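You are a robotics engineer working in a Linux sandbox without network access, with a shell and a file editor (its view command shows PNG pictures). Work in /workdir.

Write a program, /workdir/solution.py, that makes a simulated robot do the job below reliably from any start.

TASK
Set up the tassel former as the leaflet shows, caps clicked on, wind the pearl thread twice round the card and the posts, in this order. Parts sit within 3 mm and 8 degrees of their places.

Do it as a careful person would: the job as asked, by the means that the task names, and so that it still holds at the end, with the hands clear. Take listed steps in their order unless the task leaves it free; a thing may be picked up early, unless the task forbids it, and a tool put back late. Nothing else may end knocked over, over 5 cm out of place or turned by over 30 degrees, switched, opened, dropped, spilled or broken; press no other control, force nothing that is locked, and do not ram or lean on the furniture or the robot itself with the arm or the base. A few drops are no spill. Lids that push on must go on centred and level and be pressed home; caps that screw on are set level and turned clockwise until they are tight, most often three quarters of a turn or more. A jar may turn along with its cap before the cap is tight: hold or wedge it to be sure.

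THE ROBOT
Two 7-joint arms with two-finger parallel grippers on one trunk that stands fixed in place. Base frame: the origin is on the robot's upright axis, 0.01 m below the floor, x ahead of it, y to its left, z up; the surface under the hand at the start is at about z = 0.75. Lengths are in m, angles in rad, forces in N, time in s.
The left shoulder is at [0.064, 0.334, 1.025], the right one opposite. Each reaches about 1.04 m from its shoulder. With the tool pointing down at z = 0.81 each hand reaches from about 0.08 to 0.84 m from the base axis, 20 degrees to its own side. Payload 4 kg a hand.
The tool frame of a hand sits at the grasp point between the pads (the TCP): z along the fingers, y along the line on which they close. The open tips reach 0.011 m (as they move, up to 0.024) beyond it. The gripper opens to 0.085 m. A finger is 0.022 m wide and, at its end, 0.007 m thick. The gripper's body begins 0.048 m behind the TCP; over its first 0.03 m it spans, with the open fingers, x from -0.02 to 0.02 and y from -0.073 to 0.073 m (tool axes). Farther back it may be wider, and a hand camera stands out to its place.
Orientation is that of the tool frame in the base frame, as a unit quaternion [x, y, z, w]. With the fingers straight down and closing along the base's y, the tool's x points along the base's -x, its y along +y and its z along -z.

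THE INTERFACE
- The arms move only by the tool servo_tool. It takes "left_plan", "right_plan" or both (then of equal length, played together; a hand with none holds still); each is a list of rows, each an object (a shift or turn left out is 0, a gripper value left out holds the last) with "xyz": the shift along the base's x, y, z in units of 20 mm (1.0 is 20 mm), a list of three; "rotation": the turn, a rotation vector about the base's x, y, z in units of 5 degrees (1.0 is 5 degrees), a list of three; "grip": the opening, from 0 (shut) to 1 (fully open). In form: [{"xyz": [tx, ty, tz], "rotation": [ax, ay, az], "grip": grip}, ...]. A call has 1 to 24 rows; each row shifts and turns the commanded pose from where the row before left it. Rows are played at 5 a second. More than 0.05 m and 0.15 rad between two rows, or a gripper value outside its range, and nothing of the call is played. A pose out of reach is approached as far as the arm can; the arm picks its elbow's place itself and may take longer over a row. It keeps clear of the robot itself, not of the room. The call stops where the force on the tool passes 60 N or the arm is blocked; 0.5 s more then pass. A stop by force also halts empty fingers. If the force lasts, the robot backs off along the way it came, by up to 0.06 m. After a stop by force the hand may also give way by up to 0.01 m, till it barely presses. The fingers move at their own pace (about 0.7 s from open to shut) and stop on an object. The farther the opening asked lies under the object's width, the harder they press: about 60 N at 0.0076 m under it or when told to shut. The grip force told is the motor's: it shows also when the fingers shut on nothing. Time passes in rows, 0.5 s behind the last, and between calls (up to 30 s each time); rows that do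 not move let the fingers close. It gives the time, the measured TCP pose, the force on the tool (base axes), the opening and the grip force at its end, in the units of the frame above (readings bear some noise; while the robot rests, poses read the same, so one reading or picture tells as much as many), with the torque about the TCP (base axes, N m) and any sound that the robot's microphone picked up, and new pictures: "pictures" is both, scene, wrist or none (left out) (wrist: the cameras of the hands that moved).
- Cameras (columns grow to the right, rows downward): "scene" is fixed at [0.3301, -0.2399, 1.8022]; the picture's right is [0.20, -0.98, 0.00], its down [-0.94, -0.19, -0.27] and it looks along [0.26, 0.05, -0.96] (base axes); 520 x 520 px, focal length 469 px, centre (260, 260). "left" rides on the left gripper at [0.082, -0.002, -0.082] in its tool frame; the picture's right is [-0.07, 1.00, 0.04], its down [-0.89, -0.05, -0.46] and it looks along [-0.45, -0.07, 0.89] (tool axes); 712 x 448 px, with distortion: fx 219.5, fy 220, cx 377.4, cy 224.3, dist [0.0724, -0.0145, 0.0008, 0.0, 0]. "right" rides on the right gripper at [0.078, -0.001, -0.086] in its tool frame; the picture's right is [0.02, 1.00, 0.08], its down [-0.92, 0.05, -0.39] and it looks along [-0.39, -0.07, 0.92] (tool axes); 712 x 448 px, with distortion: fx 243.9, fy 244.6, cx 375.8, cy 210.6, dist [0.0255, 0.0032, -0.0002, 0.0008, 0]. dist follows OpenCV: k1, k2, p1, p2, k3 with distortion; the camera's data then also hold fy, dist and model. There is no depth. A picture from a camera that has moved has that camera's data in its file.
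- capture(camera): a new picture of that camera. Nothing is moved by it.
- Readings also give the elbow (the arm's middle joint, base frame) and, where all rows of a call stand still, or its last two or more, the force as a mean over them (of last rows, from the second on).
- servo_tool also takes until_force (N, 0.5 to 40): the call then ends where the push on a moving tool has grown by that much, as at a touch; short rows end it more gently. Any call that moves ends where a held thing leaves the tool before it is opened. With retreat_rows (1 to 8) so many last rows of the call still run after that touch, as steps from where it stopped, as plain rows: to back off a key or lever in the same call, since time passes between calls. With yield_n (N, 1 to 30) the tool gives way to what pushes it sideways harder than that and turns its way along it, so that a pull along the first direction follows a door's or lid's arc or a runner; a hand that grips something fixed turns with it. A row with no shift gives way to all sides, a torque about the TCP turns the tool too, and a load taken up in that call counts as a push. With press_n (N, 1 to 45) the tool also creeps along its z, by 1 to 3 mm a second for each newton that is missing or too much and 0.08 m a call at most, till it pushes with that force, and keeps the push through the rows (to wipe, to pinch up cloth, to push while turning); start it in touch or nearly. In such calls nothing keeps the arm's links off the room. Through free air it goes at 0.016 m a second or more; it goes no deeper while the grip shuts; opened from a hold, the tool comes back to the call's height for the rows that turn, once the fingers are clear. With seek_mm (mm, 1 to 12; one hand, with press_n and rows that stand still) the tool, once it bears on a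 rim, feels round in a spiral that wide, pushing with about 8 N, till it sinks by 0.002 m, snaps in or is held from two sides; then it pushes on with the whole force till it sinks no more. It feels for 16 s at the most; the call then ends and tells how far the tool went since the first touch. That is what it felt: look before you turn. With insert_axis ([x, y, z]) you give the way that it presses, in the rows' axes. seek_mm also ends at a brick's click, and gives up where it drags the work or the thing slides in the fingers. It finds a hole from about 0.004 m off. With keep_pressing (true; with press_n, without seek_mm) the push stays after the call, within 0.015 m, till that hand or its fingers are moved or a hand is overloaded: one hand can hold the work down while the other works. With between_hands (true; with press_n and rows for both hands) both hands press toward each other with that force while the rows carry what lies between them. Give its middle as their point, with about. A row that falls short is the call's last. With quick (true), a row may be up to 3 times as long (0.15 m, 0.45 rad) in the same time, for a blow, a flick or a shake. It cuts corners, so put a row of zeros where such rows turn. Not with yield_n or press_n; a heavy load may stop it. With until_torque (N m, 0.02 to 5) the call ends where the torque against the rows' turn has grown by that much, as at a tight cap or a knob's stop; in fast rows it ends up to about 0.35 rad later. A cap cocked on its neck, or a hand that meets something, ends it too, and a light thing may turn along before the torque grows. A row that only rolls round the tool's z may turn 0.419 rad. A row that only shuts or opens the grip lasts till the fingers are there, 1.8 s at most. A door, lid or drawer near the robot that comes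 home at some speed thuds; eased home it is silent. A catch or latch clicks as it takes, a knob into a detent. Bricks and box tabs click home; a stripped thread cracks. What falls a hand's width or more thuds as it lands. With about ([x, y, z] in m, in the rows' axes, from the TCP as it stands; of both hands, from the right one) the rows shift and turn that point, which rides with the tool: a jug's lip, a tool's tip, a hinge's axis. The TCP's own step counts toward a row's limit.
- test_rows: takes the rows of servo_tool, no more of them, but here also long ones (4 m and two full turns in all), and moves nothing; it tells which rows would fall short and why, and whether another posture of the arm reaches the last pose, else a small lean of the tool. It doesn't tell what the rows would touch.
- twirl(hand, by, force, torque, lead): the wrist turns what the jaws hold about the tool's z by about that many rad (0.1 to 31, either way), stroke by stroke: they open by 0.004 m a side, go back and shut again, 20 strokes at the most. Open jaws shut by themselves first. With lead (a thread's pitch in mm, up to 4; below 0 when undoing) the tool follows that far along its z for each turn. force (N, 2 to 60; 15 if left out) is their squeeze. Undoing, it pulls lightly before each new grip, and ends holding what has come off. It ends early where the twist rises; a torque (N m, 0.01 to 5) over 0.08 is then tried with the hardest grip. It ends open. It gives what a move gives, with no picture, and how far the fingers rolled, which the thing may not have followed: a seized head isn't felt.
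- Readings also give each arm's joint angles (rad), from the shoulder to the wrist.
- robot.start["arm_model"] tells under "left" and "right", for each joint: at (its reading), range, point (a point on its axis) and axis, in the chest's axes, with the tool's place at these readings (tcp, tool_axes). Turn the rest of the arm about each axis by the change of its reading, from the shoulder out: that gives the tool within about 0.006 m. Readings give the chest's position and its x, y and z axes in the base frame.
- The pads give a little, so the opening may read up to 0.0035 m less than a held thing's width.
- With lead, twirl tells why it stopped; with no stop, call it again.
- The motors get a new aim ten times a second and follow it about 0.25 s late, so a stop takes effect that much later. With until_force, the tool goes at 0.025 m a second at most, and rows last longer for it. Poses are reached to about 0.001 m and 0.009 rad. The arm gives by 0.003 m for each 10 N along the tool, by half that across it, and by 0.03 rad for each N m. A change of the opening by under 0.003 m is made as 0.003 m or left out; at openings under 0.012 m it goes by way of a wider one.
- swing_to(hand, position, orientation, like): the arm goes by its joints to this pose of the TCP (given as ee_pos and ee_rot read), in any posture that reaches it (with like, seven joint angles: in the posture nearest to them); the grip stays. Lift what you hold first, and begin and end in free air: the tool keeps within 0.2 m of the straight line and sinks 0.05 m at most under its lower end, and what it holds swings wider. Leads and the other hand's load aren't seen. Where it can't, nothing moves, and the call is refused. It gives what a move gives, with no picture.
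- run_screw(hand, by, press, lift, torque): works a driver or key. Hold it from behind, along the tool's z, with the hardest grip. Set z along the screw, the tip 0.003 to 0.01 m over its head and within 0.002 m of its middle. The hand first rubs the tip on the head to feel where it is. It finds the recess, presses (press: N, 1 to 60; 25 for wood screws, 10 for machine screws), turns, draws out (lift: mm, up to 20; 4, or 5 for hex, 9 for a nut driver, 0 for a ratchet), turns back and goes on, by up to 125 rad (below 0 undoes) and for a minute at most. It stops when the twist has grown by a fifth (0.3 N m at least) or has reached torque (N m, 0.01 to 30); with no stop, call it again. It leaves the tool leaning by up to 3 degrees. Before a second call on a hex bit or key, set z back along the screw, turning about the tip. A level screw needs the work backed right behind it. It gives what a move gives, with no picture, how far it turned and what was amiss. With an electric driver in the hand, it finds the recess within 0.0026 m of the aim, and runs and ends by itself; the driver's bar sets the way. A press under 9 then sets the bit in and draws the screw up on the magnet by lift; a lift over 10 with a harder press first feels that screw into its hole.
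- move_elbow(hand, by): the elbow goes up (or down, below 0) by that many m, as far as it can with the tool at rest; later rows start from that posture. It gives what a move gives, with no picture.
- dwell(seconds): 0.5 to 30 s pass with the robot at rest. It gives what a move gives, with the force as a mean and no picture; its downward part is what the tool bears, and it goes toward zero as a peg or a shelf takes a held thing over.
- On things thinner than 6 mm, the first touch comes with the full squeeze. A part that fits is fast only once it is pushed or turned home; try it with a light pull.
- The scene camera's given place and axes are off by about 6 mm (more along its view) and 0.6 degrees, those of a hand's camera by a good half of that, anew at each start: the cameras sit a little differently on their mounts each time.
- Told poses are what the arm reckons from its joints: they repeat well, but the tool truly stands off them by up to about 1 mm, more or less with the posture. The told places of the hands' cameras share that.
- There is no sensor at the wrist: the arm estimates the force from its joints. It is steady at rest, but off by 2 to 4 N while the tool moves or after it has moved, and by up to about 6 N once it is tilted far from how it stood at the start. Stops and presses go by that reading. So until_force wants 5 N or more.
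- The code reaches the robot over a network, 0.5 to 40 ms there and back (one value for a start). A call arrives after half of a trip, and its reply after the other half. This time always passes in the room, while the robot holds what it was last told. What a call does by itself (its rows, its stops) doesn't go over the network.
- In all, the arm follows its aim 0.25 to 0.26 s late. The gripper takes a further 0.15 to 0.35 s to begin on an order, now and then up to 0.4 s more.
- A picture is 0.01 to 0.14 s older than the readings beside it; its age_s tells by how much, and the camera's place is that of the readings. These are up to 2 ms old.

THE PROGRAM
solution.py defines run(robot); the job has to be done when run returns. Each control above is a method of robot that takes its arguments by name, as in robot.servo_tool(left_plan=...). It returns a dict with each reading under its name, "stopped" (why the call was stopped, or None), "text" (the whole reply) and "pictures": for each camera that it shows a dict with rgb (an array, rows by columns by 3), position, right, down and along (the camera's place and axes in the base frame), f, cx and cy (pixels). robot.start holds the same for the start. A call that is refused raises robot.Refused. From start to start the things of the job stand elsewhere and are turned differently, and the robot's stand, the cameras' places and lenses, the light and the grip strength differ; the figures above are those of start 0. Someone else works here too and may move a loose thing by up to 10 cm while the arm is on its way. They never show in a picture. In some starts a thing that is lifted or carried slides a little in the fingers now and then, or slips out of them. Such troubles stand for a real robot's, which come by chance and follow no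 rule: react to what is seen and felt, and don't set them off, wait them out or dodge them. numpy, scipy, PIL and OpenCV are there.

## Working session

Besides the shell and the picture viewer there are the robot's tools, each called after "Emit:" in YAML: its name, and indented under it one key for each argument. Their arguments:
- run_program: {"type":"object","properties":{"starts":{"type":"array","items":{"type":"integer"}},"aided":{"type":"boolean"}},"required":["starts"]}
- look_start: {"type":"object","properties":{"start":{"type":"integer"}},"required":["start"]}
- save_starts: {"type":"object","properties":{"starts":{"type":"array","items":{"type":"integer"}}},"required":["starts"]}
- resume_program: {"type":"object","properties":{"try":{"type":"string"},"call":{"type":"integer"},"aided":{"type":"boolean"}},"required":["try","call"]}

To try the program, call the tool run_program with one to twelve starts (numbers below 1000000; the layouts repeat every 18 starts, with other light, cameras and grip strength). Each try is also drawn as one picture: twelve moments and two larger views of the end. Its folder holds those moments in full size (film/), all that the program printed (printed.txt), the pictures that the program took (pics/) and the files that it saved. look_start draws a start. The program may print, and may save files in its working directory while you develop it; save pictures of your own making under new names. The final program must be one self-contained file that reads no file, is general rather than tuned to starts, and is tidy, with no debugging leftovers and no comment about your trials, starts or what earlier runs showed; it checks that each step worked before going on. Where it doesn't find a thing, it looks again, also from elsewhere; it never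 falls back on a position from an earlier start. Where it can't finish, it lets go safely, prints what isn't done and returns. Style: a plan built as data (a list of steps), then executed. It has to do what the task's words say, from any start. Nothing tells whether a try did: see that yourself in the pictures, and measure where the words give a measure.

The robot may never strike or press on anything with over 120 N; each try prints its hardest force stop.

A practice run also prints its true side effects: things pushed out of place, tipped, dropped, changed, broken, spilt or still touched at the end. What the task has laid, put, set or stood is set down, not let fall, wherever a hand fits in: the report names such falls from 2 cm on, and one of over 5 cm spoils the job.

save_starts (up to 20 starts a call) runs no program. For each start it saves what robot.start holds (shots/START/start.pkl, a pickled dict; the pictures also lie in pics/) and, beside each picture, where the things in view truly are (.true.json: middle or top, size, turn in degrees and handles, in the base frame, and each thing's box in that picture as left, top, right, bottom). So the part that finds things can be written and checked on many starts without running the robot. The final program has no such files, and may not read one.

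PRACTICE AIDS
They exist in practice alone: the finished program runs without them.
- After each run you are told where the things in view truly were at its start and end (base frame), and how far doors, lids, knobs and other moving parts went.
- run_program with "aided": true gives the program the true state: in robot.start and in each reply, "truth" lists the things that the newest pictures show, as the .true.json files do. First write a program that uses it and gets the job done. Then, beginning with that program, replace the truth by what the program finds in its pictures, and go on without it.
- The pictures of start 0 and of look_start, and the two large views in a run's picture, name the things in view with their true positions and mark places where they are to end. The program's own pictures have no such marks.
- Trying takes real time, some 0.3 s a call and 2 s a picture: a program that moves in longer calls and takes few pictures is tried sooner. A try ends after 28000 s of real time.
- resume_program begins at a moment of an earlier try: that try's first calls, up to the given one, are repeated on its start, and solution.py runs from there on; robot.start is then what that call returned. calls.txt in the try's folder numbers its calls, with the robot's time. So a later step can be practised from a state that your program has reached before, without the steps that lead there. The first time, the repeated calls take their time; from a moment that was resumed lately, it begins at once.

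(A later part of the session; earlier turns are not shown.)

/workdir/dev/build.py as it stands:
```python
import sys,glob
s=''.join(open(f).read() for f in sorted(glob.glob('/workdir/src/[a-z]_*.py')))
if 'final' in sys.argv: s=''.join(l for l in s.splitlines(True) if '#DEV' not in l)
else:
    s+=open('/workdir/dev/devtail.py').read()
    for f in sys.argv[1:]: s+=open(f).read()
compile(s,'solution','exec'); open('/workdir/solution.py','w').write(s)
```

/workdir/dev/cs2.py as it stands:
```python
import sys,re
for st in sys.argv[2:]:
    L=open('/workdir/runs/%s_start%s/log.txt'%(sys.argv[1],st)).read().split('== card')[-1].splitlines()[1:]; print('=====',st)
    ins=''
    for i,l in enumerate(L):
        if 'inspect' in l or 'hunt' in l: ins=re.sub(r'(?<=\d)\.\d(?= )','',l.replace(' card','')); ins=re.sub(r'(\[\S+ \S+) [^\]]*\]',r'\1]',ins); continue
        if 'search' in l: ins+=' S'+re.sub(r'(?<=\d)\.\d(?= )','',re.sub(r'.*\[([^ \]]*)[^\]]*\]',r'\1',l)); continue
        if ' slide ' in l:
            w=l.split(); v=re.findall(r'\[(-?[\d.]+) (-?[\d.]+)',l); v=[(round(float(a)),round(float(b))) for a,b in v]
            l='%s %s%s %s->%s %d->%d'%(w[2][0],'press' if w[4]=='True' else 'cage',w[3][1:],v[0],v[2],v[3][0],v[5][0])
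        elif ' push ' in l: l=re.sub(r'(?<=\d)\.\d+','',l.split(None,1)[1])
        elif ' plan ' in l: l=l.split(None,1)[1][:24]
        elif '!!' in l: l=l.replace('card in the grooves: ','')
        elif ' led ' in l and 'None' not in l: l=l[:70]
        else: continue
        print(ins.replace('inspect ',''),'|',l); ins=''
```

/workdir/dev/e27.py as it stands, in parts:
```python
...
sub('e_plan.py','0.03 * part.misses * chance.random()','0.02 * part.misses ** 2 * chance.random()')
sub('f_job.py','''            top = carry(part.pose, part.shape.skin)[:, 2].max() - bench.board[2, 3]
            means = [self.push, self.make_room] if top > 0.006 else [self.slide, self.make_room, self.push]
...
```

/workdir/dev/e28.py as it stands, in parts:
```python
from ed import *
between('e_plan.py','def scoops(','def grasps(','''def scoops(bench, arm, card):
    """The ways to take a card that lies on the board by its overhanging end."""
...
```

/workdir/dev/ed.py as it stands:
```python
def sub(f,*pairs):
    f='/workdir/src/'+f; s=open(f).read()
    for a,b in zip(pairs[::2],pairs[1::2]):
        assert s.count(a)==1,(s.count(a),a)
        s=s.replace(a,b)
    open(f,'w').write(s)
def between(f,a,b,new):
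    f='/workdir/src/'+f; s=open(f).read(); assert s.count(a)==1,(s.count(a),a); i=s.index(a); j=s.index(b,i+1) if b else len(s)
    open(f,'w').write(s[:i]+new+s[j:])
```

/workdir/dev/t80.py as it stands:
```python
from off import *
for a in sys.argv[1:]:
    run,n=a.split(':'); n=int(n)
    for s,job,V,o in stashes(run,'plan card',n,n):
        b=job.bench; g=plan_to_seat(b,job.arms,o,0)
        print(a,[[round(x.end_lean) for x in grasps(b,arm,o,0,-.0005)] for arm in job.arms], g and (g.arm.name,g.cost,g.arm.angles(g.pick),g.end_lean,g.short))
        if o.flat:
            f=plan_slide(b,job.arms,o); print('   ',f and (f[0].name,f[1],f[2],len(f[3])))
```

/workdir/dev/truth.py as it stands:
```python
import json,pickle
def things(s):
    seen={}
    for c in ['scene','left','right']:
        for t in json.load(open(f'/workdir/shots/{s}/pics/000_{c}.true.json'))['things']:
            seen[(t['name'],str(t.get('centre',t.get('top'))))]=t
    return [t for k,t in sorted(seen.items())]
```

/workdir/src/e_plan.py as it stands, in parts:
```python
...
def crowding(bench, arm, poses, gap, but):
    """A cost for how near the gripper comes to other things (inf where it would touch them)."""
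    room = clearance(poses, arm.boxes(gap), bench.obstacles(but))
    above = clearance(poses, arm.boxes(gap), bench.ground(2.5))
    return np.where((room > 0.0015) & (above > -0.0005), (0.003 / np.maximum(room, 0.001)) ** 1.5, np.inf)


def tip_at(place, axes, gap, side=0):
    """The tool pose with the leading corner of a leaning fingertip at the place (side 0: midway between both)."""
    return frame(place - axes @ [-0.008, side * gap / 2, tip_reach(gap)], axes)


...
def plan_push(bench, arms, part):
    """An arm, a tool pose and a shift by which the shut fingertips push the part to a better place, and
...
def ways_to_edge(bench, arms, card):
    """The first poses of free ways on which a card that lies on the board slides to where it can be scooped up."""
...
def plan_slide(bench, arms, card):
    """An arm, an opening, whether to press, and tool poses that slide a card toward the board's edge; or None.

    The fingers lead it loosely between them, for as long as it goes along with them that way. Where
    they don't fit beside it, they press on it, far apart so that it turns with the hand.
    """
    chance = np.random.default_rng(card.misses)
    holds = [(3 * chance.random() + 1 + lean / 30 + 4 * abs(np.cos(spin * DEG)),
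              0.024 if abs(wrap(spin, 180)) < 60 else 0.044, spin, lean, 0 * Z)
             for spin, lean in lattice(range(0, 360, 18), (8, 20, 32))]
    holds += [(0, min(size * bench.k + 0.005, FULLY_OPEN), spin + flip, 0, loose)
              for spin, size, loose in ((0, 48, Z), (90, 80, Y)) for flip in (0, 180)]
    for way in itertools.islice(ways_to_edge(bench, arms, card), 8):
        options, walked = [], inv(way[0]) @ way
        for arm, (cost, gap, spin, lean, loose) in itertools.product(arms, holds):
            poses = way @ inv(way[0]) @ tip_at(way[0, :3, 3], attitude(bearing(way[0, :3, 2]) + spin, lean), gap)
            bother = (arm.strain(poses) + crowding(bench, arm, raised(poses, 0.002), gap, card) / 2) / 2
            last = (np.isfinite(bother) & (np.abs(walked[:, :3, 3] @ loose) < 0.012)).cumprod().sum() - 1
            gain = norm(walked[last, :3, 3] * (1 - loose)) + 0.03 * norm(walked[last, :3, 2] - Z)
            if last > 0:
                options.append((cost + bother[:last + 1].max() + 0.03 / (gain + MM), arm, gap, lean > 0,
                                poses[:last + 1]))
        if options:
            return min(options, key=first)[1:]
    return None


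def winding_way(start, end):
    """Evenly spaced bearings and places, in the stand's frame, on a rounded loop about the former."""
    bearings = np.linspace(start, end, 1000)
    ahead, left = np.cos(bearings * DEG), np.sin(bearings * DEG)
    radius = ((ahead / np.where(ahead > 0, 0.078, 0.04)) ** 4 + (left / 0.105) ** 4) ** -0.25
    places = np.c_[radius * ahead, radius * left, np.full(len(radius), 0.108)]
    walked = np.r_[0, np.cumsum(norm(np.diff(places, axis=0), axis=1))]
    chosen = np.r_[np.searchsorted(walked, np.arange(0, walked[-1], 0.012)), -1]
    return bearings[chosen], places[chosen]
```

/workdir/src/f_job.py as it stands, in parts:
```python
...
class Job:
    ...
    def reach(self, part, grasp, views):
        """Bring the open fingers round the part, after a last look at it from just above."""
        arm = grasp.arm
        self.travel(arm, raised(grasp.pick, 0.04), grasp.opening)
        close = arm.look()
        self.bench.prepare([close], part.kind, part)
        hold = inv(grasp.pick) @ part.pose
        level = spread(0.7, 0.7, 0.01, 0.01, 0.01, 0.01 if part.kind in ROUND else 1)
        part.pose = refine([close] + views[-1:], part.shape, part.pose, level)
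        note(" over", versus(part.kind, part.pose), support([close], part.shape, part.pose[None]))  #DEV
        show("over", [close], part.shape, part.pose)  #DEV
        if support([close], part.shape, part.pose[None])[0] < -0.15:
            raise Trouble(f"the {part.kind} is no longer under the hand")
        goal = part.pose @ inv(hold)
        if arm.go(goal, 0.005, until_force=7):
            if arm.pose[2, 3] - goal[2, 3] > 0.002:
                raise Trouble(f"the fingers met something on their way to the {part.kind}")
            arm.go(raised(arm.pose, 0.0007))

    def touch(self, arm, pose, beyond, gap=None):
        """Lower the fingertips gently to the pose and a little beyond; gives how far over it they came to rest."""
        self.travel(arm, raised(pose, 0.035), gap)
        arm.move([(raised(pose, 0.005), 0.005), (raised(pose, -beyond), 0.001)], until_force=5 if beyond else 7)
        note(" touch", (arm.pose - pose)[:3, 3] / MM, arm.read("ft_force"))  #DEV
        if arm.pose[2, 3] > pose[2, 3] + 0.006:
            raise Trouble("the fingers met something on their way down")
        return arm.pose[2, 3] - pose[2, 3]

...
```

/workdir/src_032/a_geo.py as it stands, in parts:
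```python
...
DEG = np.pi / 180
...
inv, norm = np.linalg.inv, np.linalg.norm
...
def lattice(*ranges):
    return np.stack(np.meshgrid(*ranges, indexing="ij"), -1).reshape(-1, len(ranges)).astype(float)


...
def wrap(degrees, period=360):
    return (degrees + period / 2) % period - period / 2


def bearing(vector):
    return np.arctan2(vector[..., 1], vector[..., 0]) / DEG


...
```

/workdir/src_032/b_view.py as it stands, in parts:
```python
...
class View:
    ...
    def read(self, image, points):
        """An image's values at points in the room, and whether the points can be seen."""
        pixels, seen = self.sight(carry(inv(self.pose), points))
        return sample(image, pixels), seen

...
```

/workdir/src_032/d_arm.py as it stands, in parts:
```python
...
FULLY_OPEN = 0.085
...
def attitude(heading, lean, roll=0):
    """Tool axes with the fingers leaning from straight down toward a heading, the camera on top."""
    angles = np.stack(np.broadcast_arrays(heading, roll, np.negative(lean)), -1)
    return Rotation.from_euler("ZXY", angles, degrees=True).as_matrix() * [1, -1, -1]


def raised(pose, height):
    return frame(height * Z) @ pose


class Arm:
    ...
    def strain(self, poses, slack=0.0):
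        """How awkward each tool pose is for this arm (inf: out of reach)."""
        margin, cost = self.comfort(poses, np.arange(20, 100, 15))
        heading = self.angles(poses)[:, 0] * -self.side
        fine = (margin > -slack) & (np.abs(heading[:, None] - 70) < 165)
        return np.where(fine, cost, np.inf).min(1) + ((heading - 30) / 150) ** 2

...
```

Emit:
run_program:
  starts: [23,27,21,29]
  aided: true

```text
start 23: the program ran to its end; ended at 1336 s after 510 calls; force stops 0; side effects: none; picture: runs/033_start23/film.png
truly, at the start (base frame, m): grooved post middle [0.721, -0.301, 0.814], turned 102.0 degrees; post collar middle [0.572, 0.047, 0.759], turned 112.0 degrees; grooved post middle [0.685, -0.402, 0.814], turned 84.0 degrees; post collar middle [0.586, -0.015, 0.761], turned -67.0 degrees; laminate former card middle [0.643, -0.354, 0.794], turned -97.0 degrees; red post cap middle [0.528, -0.463, 0.754], turned 84.0 degrees; red post cap middle [0.546, -0.073, 0.754], turned 60.0 degrees; pearl thread middle [0.913, 0.178, 0.748]; card top [0.688, -0.172, 0.831], turned 73.0 degrees; winding stand middle [0.679, -0.2, 0.772], turned -107.0 degrees; maroon winding board middle [0.665, -0.191, 0.759], turned -97.0 degrees
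truly, at the end (base frame, m): grooved post middle [0.671, -0.227, 0.83], turned 73.0 degrees; post collar middle [0.689, -0.171, 0.796], turned 73.0 degrees; grooved post middle [0.689, -0.172, 0.83], turned 73.0 degrees; post collar middle [0.671, -0.228, 0.796], turned -108.0 degrees; laminate former card middle [0.68, -0.199, 0.841], turned -108.0 degrees; red post cap middle [0.528, -0.463, 0.754], turned 84.0 degrees; red post cap middle [0.546, -0.073, 0.754], turned 60.0 degrees; pearl thread middle [0.913, 0.178, 0.748]; card top [0.688, -0.172, 0.831], turned 73.0 degrees; pink kurti middle [0.622, -0.722, 0.777], its own corners (two of the hem, then the upper outer ends) [[0.627, -0.643, 0.746], [0.627, -0.716, 0.746], [0.519, -0.76, 0.746], [0.705, -0.677, 0.746]], the middle of its top edge [0.59, -0.803, 0.75], 20% lying open; winding stand middle [0.68, -0.2, 0.772], turned -107.0 degrees; maroon winding board middle [0.665, -0.19, 0.759], turned -97.0 degrees; teal end bead middle [0.833, 0.348, 0.754], turned 64.0 degrees
TEST: fingers opened on purpose at way 49
card in the grooves: the card slipped out of the fingers
TEST: fingers opened on purpose at way 258
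card in the grooves: the card slipped out of the fingers
card in the grooves: the fingers did not get the card properly
card in the grooves: the fingers did not get the card properly
The former is set up and the thread is wound twice round it.

start 27: the program ran to its end; ended at 671 s after 269 calls; force stops 0; side effects: none; picture: runs/033_start27/film.png
truly, at the start (base frame, m): grooved post middle [0.699, -0.367, 0.803], turned 92.0 degrees; post collar middle [0.573, 0.049, 0.74], turned 78.0 degrees; grooved post middle [0.701, -0.431, 0.803], turned 92.0 degrees; post collar middle [0.493, -0.194, 0.746], turned 8.0 degrees; laminate former card middle [0.628, -0.401, 0.783], turned -88.0 degrees; red post cap middle [0.561, -0.488, 0.743], turned 156.0 degrees; red post cap middle [0.498, -0.331, 0.743], turned -2.0 degrees; pearl thread middle [0.682, 0.109, 0.739]; card top [0.614, -0.216, 0.82], turned 102.0 degrees; teal end bead middle [0.533, 0.159, 0.742], turned 145.0 degrees
truly, at the end (base frame, m): grooved post middle [0.626, -0.273, 0.819], turned 102.0 degrees; post collar middle [0.626, -0.273, 0.785], turned 102.0 degrees; grooved post middle [0.614, -0.217, 0.819], turned 102.0 degrees; post collar middle [0.614, -0.216, 0.785], turned -78.0 degrees; laminate former card middle [0.62, -0.245, 0.83], turned -78.0 degrees; red post cap middle [0.561, -0.488, 0.743], turned 156.0 degrees; red post cap middle [0.498, -0.331, 0.743], turned -2.0 degrees; pearl thread middle [0.682, 0.109, 0.739]; card top [0.614, -0.216, 0.82], turned 102.0 degrees; winding stand middle [0.62, -0.245, 0.762], turned -78.0 degrees; teal end bead middle [0.533, 0.159, 0.742], turned 145.0 degrees; maroon winding board middle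 [0.626, -0.236, 0.748], turned -88.0 degrees; pink kurti middle [0.661, -0.769, 0.766], its own corners (two of the hem, then the upper outer ends) [[0.654, -0.69, 0.736], [0.664, -0.762, 0.735], [0.564, -0.821, 0.735], [0.736, -0.712, 0.735]], the middle of its top edge [0.64, -0.853, 0.739], 20% lying open
TEST: fingers opened on purpose at way 63
card in the grooves: the card slipped out of the fingers
TEST: fingers opened on purpose at way 193
card in the grooves: the card slipped out of the fingers
The former is set up and the thread is wound twice round it.

start 21: the program ran to its end; ended at 1239 s after 463 calls; force stops 0; side effects: none; picture: runs/033_start21/film.png
truly, at the start (base frame, m): grooved post middle [0.669, -0.257, 0.801], turned 85.0 degrees; post collar middle [0.499, 0.167, 0.739], turned 23.0 degrees; grooved post middle [0.684, -0.296, 0.801], turned 92.0 degrees; post collar middle [0.515, -0.059, 0.749], turned 172.0 degrees; laminate former card middle [0.613, -0.268, 0.781], turned -88.0 degrees; red post cap middle [0.629, -0.348, 0.742], turned -136.0 degrees; red post cap middle [0.538, -0.332, 0.751], turned 15.0 degrees; pearl thread middle [0.704, 0.316, 0.737]; card top [0.613, -0.091, 0.817], turned 94.0 degrees
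truly, at the end (base frame, m): grooved post middle [0.618, -0.147, 0.816], turned 95.0 degrees; post collar middle [0.618, -0.147, 0.783], turned -85.0 degrees; grooved post middle [0.613, -0.091, 0.816], turned 94.0 degrees; post collar middle [0.613, -0.091, 0.783], turned 94.0 degrees; laminate former card middle [0.585, -0.331, 0.744], turned -14.0 degrees; red post cap middle [0.629, -0.348, 0.742], turned -136.0 degrees; red post cap middle [0.538, -0.332, 0.751], turned 15.0 degrees; pearl thread middle [0.704, 0.316, 0.737]; card top [0.613, -0.091, 0.817], turned 94.0 degrees; winding stand middle [0.616, -0.119, 0.76], turned -86.0 degrees; maroon winding board middle [0.609, -0.108, 0.747], turned -88.0 degrees; former leaflet middle [0.871, -0.166, 0.866], turned -83.0 degrees; pink kurti middle [0.65, -0.64, 0.765], its own corners (two of the hem, then the upper outer ends) [[0.642, -0.561, 0.735], [0.653, -0.633, 0.735], [0.554, -0.693, 0.734], [0.724, -0.582, 0.734]], the middle of its top edge [0.63, -0.724, 0.738], 20% lying open
TEST: fingers opened on purpose at way 51
card in the grooves: the card slipped out of the fingers
card in the grooves: the card is not where it was
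card in the grooves: the card is not where it was
card in the grooves: the card is not where it was
card in the grooves: the card is not where it was
ne 1956, in mount
    grasp = self.fetch(kind, lambda part: plan_to_seat(bench, self.arms, part, side))
  File "solution.py", line 1866, in fetch
    self.dislodge(part)
    ~~~~~~~~~~~~~^^^^^^
  File "solution.py", line 2213, in _dislodge2
    return _dislodge(job, part)
  File "solution.py", line 1843, in dislodge
    if not any(move(part) for move in means):
           ~~~^^^^^^^^^^^^^^^^^^^^^^^^^^^^^^
  File "solution.py", line 1843, in <genexpr>
    if not any(move(part) for move in means):
               ~~~~^^^^^^
  File "solution.py", line 2205, in _slide2
    if _S['slides'] > 9: raise RuntimeError('enough')
                         ^^^^^^^^^^^^^^^^^^^^^^^^^^^^
RuntimeError: enough

start 29: the program ran to its end; ended at 1155 s after 439 calls; force stops 0; side effects: none; picture: runs/033_start29/film.png
truly, at the start (base frame, m): grooved post middle [0.755, -0.217, 0.799], turned 95.0 degrees; post collar middle [0.595, 0.005, 0.748], turned -7.0 degrees; grooved post middle [0.751, -0.302, 0.799], turned 89.0 degrees; post collar middle [0.55, -0.1, 0.738], turned 159.0 degrees; laminate former card middle [0.682, -0.27, 0.78], turned -91.0 degrees; red post cap middle [0.599, -0.303, 0.751], turned 81.0 degrees; red post cap middle [0.711, -0.399, 0.741], turned 48.0 degrees; pearl thread middle [0.745, 0.311, 0.738]; card top [0.701, -0.078, 0.816], turned 103.0 degrees; winding stand middle [0.708, -0.105, 0.759], turned -77.0 degrees; maroon winding board middle [0.689, -0.111, 0.746], turned -91.0 degrees
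truly, at the end (base frame, m): grooved post middle [0.715, -0.133, 0.815], turned 103.0 degrees; post collar middle [0.715, -0.133, 0.782], turned -77.0 degrees; grooved post middle [0.701, -0.078, 0.815], turned 103.0 degrees; post collar middle [0.702, -0.078, 0.782], turned 103.0 degrees; laminate former card middle [0.711, -0.215, 0.743], turned -176.0 degrees; red post cap middle [0.518, -0.297, 0.741], turned 76.0 degrees; red post cap middle [0.711, -0.399, 0.741], turned 48.0 degrees; pearl thread middle [0.745, 0.311, 0.738]; card top [0.702, -0.078, 0.816], turned 103.0 degrees; winding stand middle [0.708, -0.105, 0.759], turned -77.0 degrees; maroon winding board middle [0.689, -0.111, 0.746], turned -91.0 degrees; former leaflet middle [0.946, -0.129, 0.865], turned -86.0 degrees; teal end bead middle [0.669, 0.433, 0.742], turned 96.0 degrees; pink kurti middle [0.695, -0.644, 0.764], its own corners (two of the hem, then the upper outer ends) [[0.693, -0.565, 0.734], [0.699, -0.637, 0.734], [0.596, -0.691, 0.734], [0.774, -0.591, 0.734]], the middle of its top edge [0.671, -0.728, 0.738], 20% lying open
TEST: fingers opened on purpose at way 59
card in the grooves: the card slipped out of the fingers
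card in the grooves: the fingers cannot get at the card
card in the grooves: the fingers cannot get at the card
card in the grooves: the fingers cannot get at the card
card in the grooves: the fingers cannot get at the card
card in the grooves: the fingers cannot get at the card
card in the grooves: the fingers cannot get at the card
ne 1956, in mount
    grasp = self.fetch(kind, lambda part: plan_to_seat(bench, self.arms, part, side))
  File "solution.py", line 1866, in fetch
    self.dislodge(part)
    ~~~~~~~~~~~~~^^^^^^
  File "solution.py", line 2213, in _dislodge2
    return _dislodge(job, part)
  File "solution.py", line 1843, in dislodge
    if not any(move(part) for move in means):
           ~~~^^^^^^^^^^^^^^^^^^^^^^^^^^^^^^
  File "solution.py", line 1843, in <genexpr>
    if not any(move(part) for move in means):
               ~~~~^^^^^^
  File "solution.py", line 2205, in _slide2
    if _S['slides'] > 9: raise RuntimeError('enough')
                         ^^^^^^^^^^^^^^^^^^^^^^^^^^^^
RuntimeError: enough
```

```bash
cd /workdir/dev; cp -r ../src ../src_033; python3 build.py final; python3 cs2.py 033 21 29 | sed 's/^\(#[0-9]*\) .* S[0-9.]* <.* t\([0-9/]*\)>/\1 t\2/' | cut -c1-90 | grep -v "cannot get\|TEST\|slipped"; cat ../runs/033_start23/log.txt | grep -B4 "did not get the card" | cut -c1-90
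```

```text
===== 21
#146 [0.56] <0 -0 -1 y-1 t1/3> | plan True right 0.87 [91
#178 [-0.19 0.63] <-0 0 -1 y-0 t100/100> | push right [13 -327 20] [32 10] [-18 58 0] 21
#197 t80/99 | push right [-15 -314 -7] [2 10] [-13 41 0] 3
#214 t90/90 | r cage.08 (-41, -235)->(-48, -202) 176->180
#238 t90/90 | r cage.08 (-43, -234)->(-50, -205) 172->182
#257 [0.06 -0.12] <-12 17 0 y90 t89/90> S0.27 None | #257 !! the card is not where it was
#276 t90/90 | r cage.08 (-45, -232)->(-48, -201) 169->189
#299 t90/90 | r cage.08 (-44, -232)->(-52, -217) 169->184
#318 [0.17 -0.12] <1 8 -1 y1 t89/90> S0.28 None | #318 !! the card is not where it was
#337 t90/90 | r cage.08 (-44, -232)->(-52, -213) 169->184
#357 t90/90 | r cage.08 (-44, -232)->(-52, -212) 168->183
#373 t89/90 | r cage.08 (-44, -231)->(-52, -216) 168->183
#389 [0.19 -0.11] <1 6 -0 y-0 t90/90> S0.28 None | #389 !! the card is not where it was
#408 t90/90 | r cage.08 (-44, -231)->(-52, -216) 167->182
#426 [0.19 -0.12] <1 5 -1 y1 t90/90> S0.09 None | #426 !! the card is not where it was
#445 t89/90 | r cage.08 (-43, -232)->(-51, -221) 166->182
#463 [0.66 -0.12] <-0 -0 -1 y0 t90/90> S0.26 None | #463 !! ne 1956, in mount
===== 29
#150 [0.64] <0 0 -0 y-1 t2/3> | plan True right 1.27 [88
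#179 t72/72 | push right [18 -200 2] [-91 10] [21 74 0] 3
#194 t90/90 | push right [20 -178 2] [-91 10] [21 62 0] 6
#209 t90/90 | push right [20 -178 2] [-91 10] [21 62 0] 6
#224 t90/90 | push right [32 -181 2] [-61 10] [5 57 0] 3
#239 t93/87 | push right [36 -184 2] [-91 10] [-0 54 0] 9
#254 t92/87 | push right [94 -173 20] [28 10] [-33 18 0] 3
#267 t99/81 | push right [-2 -96 2] [118 10] [13 -15 0] 6
#282 t90/90 | push right [41 -201 2] [-91 10] [-13 43 0] 0
#296 t93/88 | push right [74 -71 2] [58 22] [-10 -23 0] 6
#346 t90/90 | push right [56 -69 2] [28 35] [-3 -17 0] 3
#369 cap [0.94 0.83] <0 0 -1 y0 t3/0> | plan True right 2.2 [44.
#387 t90/90 | push right [17 -170 2] [-1 10] [6 13 0] 0
#439 t90/90 | #439 !! ne 1956, in mount
#359  search [0.75 0.45 0.02 -0.01 -0.01] <-0.5 -0.1 -1.3 y0 t89/90>
#359  plan True right 5.2 True 29 16.0 0
#363  touch [0.60 -0.52 -0.05] [0.90 0.40 3.1]
#365  gap 0.00 1.96
#366 !! card in the grooves: the fingers did not get the card properly
--
#403  search [0.76 0.03 0.26 0.07 0.02] <-0.9 -0.1 -1.2 y-0 t90/90>
#403  plan True right 5.3 True 29 16.0 0
#407  touch [-0.41 -0.30 -0.44] [1.40 -0.70 3.8]
#409  gap 0.00 1.96
#410 !! card in the grooves: the fingers did not get the card properly
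```

```bash
cd /workdir/dev; (timeout 560 python3 mock.py 0 1 2 3 4 5 6 7 8 > /tmp/m1.txt 2>&1 &  timeout 560 python3 mock.py 9 10 11 12 13 14 15 16 17 > /tmp/m2.txt 2>&1; wait); cat /tmp/m1.txt /tmp/m2.txt | grep -v "^The former is set" | cut -c1-90; tail -c 900 t70.py
```

```text
0 calls 225 elbows 20 rows 2380 low elbow 0.99 near 0.17 [] dq [0.18 0.19 0.2 ] 25
1 calls 217 elbows 16 rows 2295 low elbow 0.96 near 0.16 [] dq [0.18 0.18 0.19] 26
2 calls 218 elbows 20 rows 2184 low elbow 1.00 near 0.16 [] dq [0.18 0.18 0.19] 28
3 calls 221 elbows 19 rows 2269 low elbow 1.00 near 0.18 [] dq [0.18 0.2  0.2 ] 25
4 calls 204 elbows 12 rows 1988 low elbow 1.00 near 0.17 [] dq [0.16 0.17 0.18] 27
5 calls 204 elbows 14 rows 2106 low elbow 1.01 near 0.16 [] dq [0.17 0.17 0.17] 22
6 calls 214 elbows 12 rows 2157 low elbow 0.95 near 0.16 [] dq [0.18 0.18 0.18] 25
7 calls 218 elbows 18 rows 2177 low elbow 0.99 near 0.17 [] dq [0.19 0.19 0.2 ] 29
8 calls 205 elbows 16 rows 2149 low elbow 1.04 near 0.16 [] dq [0.2  0.2  0.21] 24
9 calls 221 elbows 24 rows 2294 low elbow 0.99 near 0.17 [] dq [0.18 0.18 0.2 ] 22
10 calls 220 elbows 18 rows 2239 low elbow 1.02 near 0.16 [] dq [0.18 0.19 0.2 ] 24
11 calls 201 elbows 10 rows 2029 low elbow 1.04 near 0.16 [] dq [0.17 0.17 0.18] 25
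12 calls 207 elbows 15 rows 2051 low elbow 1.00 near 0.17 [] dq [0.16 0.17 0.18] 26
13 calls 217 elbows 15 rows 2174 low elbow 1.06 near 0.16 [] dq [0.16 0.16 0.17] 25
14 calls 232 elbows 17 rows 2440 low elbow 1.00 near 0.16 [] dq [0.17 0.17 0.17] 27
15 calls 198 elbows 9 rows 2068 low elbow 0.98 near 0.16 [] dq [0.16 0.16 0.17] 23
16 calls 217 elbows 17 rows 2249 low elbow 1.01 near 0.16 [] dq [0.17 0.17 0.19] 23
17 calls 205 elbows 19 rows 2109 low elbow 1.05 near 0.16 [] dq [0.19 0.2  0.21] 22
      try: p=plan_push(b,job.arms,part)
                except Trouble: chain.append('X'); break
                part.misses+=1
                sh=p[2]-.02*unit(p[2]); chain.append('P%.0f@%.0f'%(norm(sh)*100,bearing(sh)))
                part.pose=settle_(b,part,frame(sh)@part.pose); continue
            chain.append('%s%.0f'%(g.arm.name[0],g.cost))
            if g is direct: break
            part.pose=settle_(b,part,g.put@inv(g.pick)@part.pose); part.laid=True; part.misses=0
        else: chain.append('X')
        res.append('-'.join(chain)); tot[2 if 'X' in chain else 1 if 'P' in res[-1] else 0]+=1
        if 'X' in chain: bad.append((first_,res[-1],(carry(inv(b.board),part.place)/b.k).astype(int).tolist()))
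    print(run,b.stand[:2,3],'%.0fs'%(time.time()-t0),' '.join(r for r in res if 'X' not in r and r.count('-')>1),'\n  BAD',bad,flush=True)
print(kind,zone,'plain/push/fail',tot)
```

```bash
cd /workdir/dev; cat > e29.py <<'EOF'
from ed import *
between('e_plan.py','    chance = np.random.default_rng(card.misses)','def winding_way(','''    chance = np.random.default_rng(card.misses)
    holds = [(2 + lean / 30 + 4 * abs(np.cos(spin * DEG)), 0.024 if abs(wrap(spin, 180)) < 60 else 0.044, spin, lean,
              0 * Z) for spin, lean in lattice(range(0, 360, 18), (8, 20, 32))]
    for spin, size, loose in ((0, 48, Z), (90, 80, Y)):
        cost, gap = 0.4 * card.misses * chance.uniform(-1, 1), min(size * bench.k + 0.005, FULLY_OPEN)
        holds += [(cost, gap, spin + flip, 0, loose) for flip in (0, 180)]
    for way in itertools.islice(ways_to_edge(bench, arms, card), 8):
        options, walked = [], inv(way[0]) @ way
        for arm, (cost, gap, spin, lean, loose) in itertools.product(arms, holds):
            poses = way @ inv(way[0]) @ tip_at(way[0, :3, 3], attitude(bearing(way[0, :3, 2]) + spin, lean), gap)
            bother = (arm.strain(poses) + crowding(bench, arm, raised(poses, 0.002), gap, card) / 2) / 2
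            count = (np.isfinite(bother) & (np.abs(walked[:, :3, 3] @ loose) < 0.012)).cumprod().sum()
            end, play = walked[count - 1], 0.008 * loose.any()
            gain = norm(end[:3, 3] * (1 - loose)) + 0.03 * norm(end[:3, 2] - Z) - play
            if count > 1 and gain > 0:
                options.append((cost + bother[:count].max() + 0.02 / gain, arm, gap, lean > 0, poses[:count]))
        if options:
            return min(options, key=first)[1:]
    return None


''')
sub('f_job.py','until_force=5 if beyond else 7)','until_force=7)')
EOF
python3 e29.py; python3 - <<'EOF'
s=open('t70.py').read()
s=s.replace("""                try: p=plan_push(b,job.arms,part)
                except Trouble: chain.append('X'); break
""","""                try: p=plan_push(b,job.arms,part)
                except Trouble: p=None
                if not p: chain.append('X'); break
""").replace("p[2]-.02*unit","p[2]-(p[3] if len(p)>3 else .02)*unit")
open('t70.py','w').write(s)
open('t70old.py','w').write(s.replace("from off import *","exec(open('off.py').read().replace('/workdir/src/','/workdir/src_024/'))"))
EOF
python3 t80.py 033_21:214 033_21:299 033_21:373 030_24:242 032_24:269 031_22:593 2>/dev/null | sed 's/np.float64//g' | grep -v None
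for k in "post 8 trench" "collar 8 near" "cap 8 near"; do (timeout 170 python3 t70.py $k 023_${A:-x} 2>/dev/null >/dev/null); break; done; ls -d ../runs/02[1-3]_* | tr '\n' ' '
```

```text
    ('right', (0.0812993988410974), False, 7)
    ('right', (0.0812993988410974), False, 4)
    ('right', (0.0812993988410974), False, 4)
    ('right', (0.050796453642751954), False, 4)
    ('right', 0.044, np.True_, 9)
    ('right', 0.044, np.True_, 2)
../runs/021_start1007 ../runs/021_start1008 ../runs/021_start132 ../runs/021_start133 ../runs/021_start134 ../runs/021_start135 ../runs/021_start136 ../runs/021_start137 ../runs/021_start138 ../runs/021_start139 ../runs/021_start140 ../runs/021_start141 ../runs/022_start18 ../runs/022_start23 ../runs/022_start27 ../runs/022_start29 ../runs/022_start31 ../runs/022_start35 ../runs/023_start18 ../runs/023_start23 ../runs/023_start26 ../runs/023_start27 ../runs/023_start30 ../runs/023_start35 
```

```bash
cd /workdir; ls; ls src dev | head -150; wc -l src/*.py
```

```text
dev
pics
runs
shots
solution.py
src
src_014
src_015
src_016
src_018
src_019
src_024
src_032
src_033
start0
v
dev:
build.py
cs.py
cs2.py
devtail.py
drop.py
e1.py
e10.py
e11.py
e12.py
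e13.py
e14.py
e15.py
e16.py
e17.py
e18.py
e19.py
e2.py
e20.py
e21.py
e22.py
e23.py
e24.py
e25.py
e26.py
e27.py
e28.py
e29.py
e3.py
e4.py
e5.py
e6.py
e7.py
e8.py
e9.py
ed.py
flip.py
ims.py
kin.py
lastpics.py
lib0.py
lib1.py
mkdrop.py
mock.py
mont.py
multi.py
multidrop.py
off.py
only_card.py
rec.py
reg.py
regd.py
regs.py
short.py
slips.py
sum.py
t1.py
t10.py
t11.py
t12.py
t13.py
t14.py
t15.py
t16.py
t17.py
t18.py
t19.py
t2.py
t20.py
t21.py
t22.py
t23.py
t24.py
t25.py
t26.py
t27.py
t28.py
t29.py
t3.py
t30.py
t31.py
t32.py
t33.py
t34.py
t35.py
t36.py
t37.py
t38.py
t39.py
t4.py
t40.py
t41.py
t42.py
t43.py
t44.py
t5.py
t6.py
t60.py
t61.py
t62.py
t63.py
t64.py
t65.py
t66.py
t67.py
t68.py
t69.py
t7.py
t70.py
t70old.py
t71.py
t72.py
t73.py
t74.py
t75.py
t76.py
t77.py
t78.py
t79.py
t8.py
t80.py
t81.py
t82.py
t83.py
t84.py
t85.py
t9.py
tags.py
tr.py
truth.py
unused.py
upto_card.py
w.py
wv.py
z.py
zoom.py

src:
a_geo.py
b_view.py
c_bench.py
d_arm.py
e_plan.py
f_job.py
   274 src/a_geo.py
   297 src/b_view.py
   296 src/c_bench.py
   216 src/d_arm.py
   338 src/e_plan.py
   689 src/f_job.py
  2110 total
```

```bash
cd /workdir/dev; cat build.py; cat t70.py; cat lastpics.py
```

```text
import sys,glob
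s=''.join(open(f).read() for f in sorted(glob.glob('/workdir/src/[a-z]_*.py')))
if 'final' in sys.argv: s=''.join(l for l in s.splitlines(True) if '#DEV' not in l)
else:
    s+=open('/workdir/dev/devtail.py').read()
    for f in sys.argv[1:]: s+=open(f).read()
compile(s,'solution','exec'); open('/workdir/solution.py','w').write(s)
# Monte Carlo: chains of plans, with pushes; zone trench|near|any
from off import *
kind=sys.argv[1]; N=int(sys.argv[2]); zone=sys.argv[3]; rng=np.random.default_rng(5); tot=[0,0,0]
def settle_(b,part,pose):
    z=pose[:3,2]
    if kind=='bead': R=turn(Z,70)@turn(Y,90)
    elif abs(z[2])>.8: R=turn(Z,bearing(pose[:3,0]))@turn(X,180*(z[2]<0))
    else: R=turn(Z,bearing(z))@turn(Y,90)@turn(Z,90*(abs(pose[2,1])>.7))
    return b.rested(part.shape,(frame(pose[:3,3])@R)[None])[0]
for run in sys.argv[4:]:
  for s,job,V,part in list(stashes(run,'plan '+kind))[-1:]:
    b=job.bench; res=[]; bad=[]; t0=time.time()
    plan=(lambda: cheapest(grasps(b,job.right,part,0,0))) if kind=='bead' else (lambda: plan_to_seat(b,job.arms,part,1))
    for _ in range(3000):
        if len(res)>=N: break
        x0,x1,y0,y1=dict(trench=(125,185,-230,150),near=(-80,115,-230,110),any=(-260,160,-350,330))[zone]
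        loc=np.r_[rng.uniform(x0,x1),rng.uniform(y0,y1),0]
        be=rng.uniform(0,360); tilt=rng.choice(dict(cap=[0,90,90,160,180],collar=[90,0,0]).get(kind,[90]))
        part.pose=b.rested(part.shape,(frame(carry(b.board,loc*b.k))@turn(Z,be)@turn(Y,tilt)@turn(Z,90*(rng.random()<.3)))[None])[0]; part.misses=0; part.laid=False
        if clearance(part.pose[None],part.shape.boxes,[x for q in b.parts if q is not part for x in q.boxes]+b.leaflet)[0]<0: continue
        first_=np.r_[loc[:2],be,angle(part.pose[:3,2],Z)].astype(int).tolist(); chain=[]
        for laid in range(7):
            g=direct=plan()
            if not direct or not (part.laid or part.upright): g=cheapest(filter(None,[direct,plan_to_spot(b,job.arms,part)]))
            if g is None:
                try: p=plan_push(b,job.arms,part)
                except Trouble: p=None
                if not p: chain.append('X'); break
                part.misses+=1
                sh=p[2]-(p[3] if len(p)>3 else .02)*unit(p[2]); chain.append('P%.0f@%.0f'%(norm(sh)*100,bearing(sh)))
                part.pose=settle_(b,part,frame(sh)@part.pose); continue
            chain.append('%s%.0f'%(g.arm.name[0],g.cost))
            if g is direct: break
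            part.pose=settle_(b,part,g.put@inv(g.pick)@part.pose); part.laid=True; part.misses=0
        else: chain.append('X')
        res.append('-'.join(chain)); tot[2 if 'X' in chain else 1 if 'P' in res[-1] else 0]+=1
        if 'X' in chain: bad.append((first_,res[-1],(carry(inv(b.board),part.place)/b.k).astype(int).tolist()))
    print(run,b.stand[:2,3],'%.0fs'%(time.time()-t0),' '.join(r for r in res if 'X' not in r and r.count('-')>1),'\n  BAD',bad,flush=True)
print(kind,zone,'plain/push/fail',tot)
# lastpics.py NNN : the program's last front view of the wound former, for each start
import sys,glob,cv2,numpy as np
ims=[]
for d in sorted(glob.glob('/workdir/runs/%s_start*'%sys.argv[1])):
    fs=sorted(glob.glob(d+'/pics/*right.png'),key=lambda f:int(f.split('/')[-1].split('_')[0]))
    im=cv2.imread(fs[-3]); im=(255*(im/255.)**.7).astype(np.uint8)
    r=im.astype(int); m=(r[...,2]>1.7*r[...,1])&(r[...,2]>1.8*r[...,0])&(r[...,2]>150); m[:,:200]=0; m[:,600:]=0
    ys,xs=np.nonzero(m); cx=int(np.clip(np.median(xs),140,570)) if len(xs) else 400; y0=int(np.clip(np.percentile(ys,30)-40,0,168)) if len(xs) else 50
    im=cv2.resize(im[y0:y0+280,cx-140:cx+140],(350,350),interpolation=cv2.INTER_CUBIC); cv2.putText(im,d.split('start')[1],(4,18),0,.6,(0,255,255),2); ims.append(im)
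ims+=[ims[0]*0]*(-len(ims)%4)
cv2.imwrite('/workdir/v/a.png',np.vstack([np.hstack(ims[i:i+4]) for i in range(0,len(ims),4)]))
```

```bash
cd /workdir/dev; python3 build.py; (timeout 550 python3 t70.py post 8 trench 021_132 021_133 021_134 > /tmp/new.txt 2>&1 &) ; timeout 550 python3 t70old.py post 8 trench 021_132 021_133 021_134 > /tmp/old.txt 2>&1; sleep 5; cat /tmp/new.txt; echo; cat /tmp/old.txt
```

```text
021_132 [ 0.69 -0.15] 22s P19@89-P7@179-l5 P12@-91-P5@179-r3 P20@-91-P5@179-r6-r0 P29@-91-r4 P21@-91-r6-r0 P24@-91-P16@179-r6-r3 
  BAD []
021_133 [ 0.67 -0.09] 16s P22@89-l6-r5 
  BAD [([161, -16, 84, 89], 'P25@-91-P3@-91-P3@-1-P3@179-P3@-16-P3@164-P6@179-X', [103, -316, 0])]
021_134 [ 0.63 -0.16] 10s P25@-88-r6-r4 
  BAD []
post trench plain/push/fail [15, 8, 1]

021_132 [ 0.69 -0.15] 18s P19@89-P7@179-l5 P12@-91-P5@179-r3 P29@-91-r4 P21@-91-r6-r0 P24@-91-P16@179-r6-r3 
  BAD []
021_133 [ 0.67 -0.09] 18s P22@89-l6-r5 
  BAD [([161, -16, 84, 89], 'P25@-91-P3@-91-P3@-1-P3@179-P3@-1-P3@179-P3@-1-X', [193, -316, 0])]
021_134 [ 0.63 -0.16] 9s P25@-88-r6-r4 
  BAD []
post trench plain/push/fail [16, 7, 1]
```

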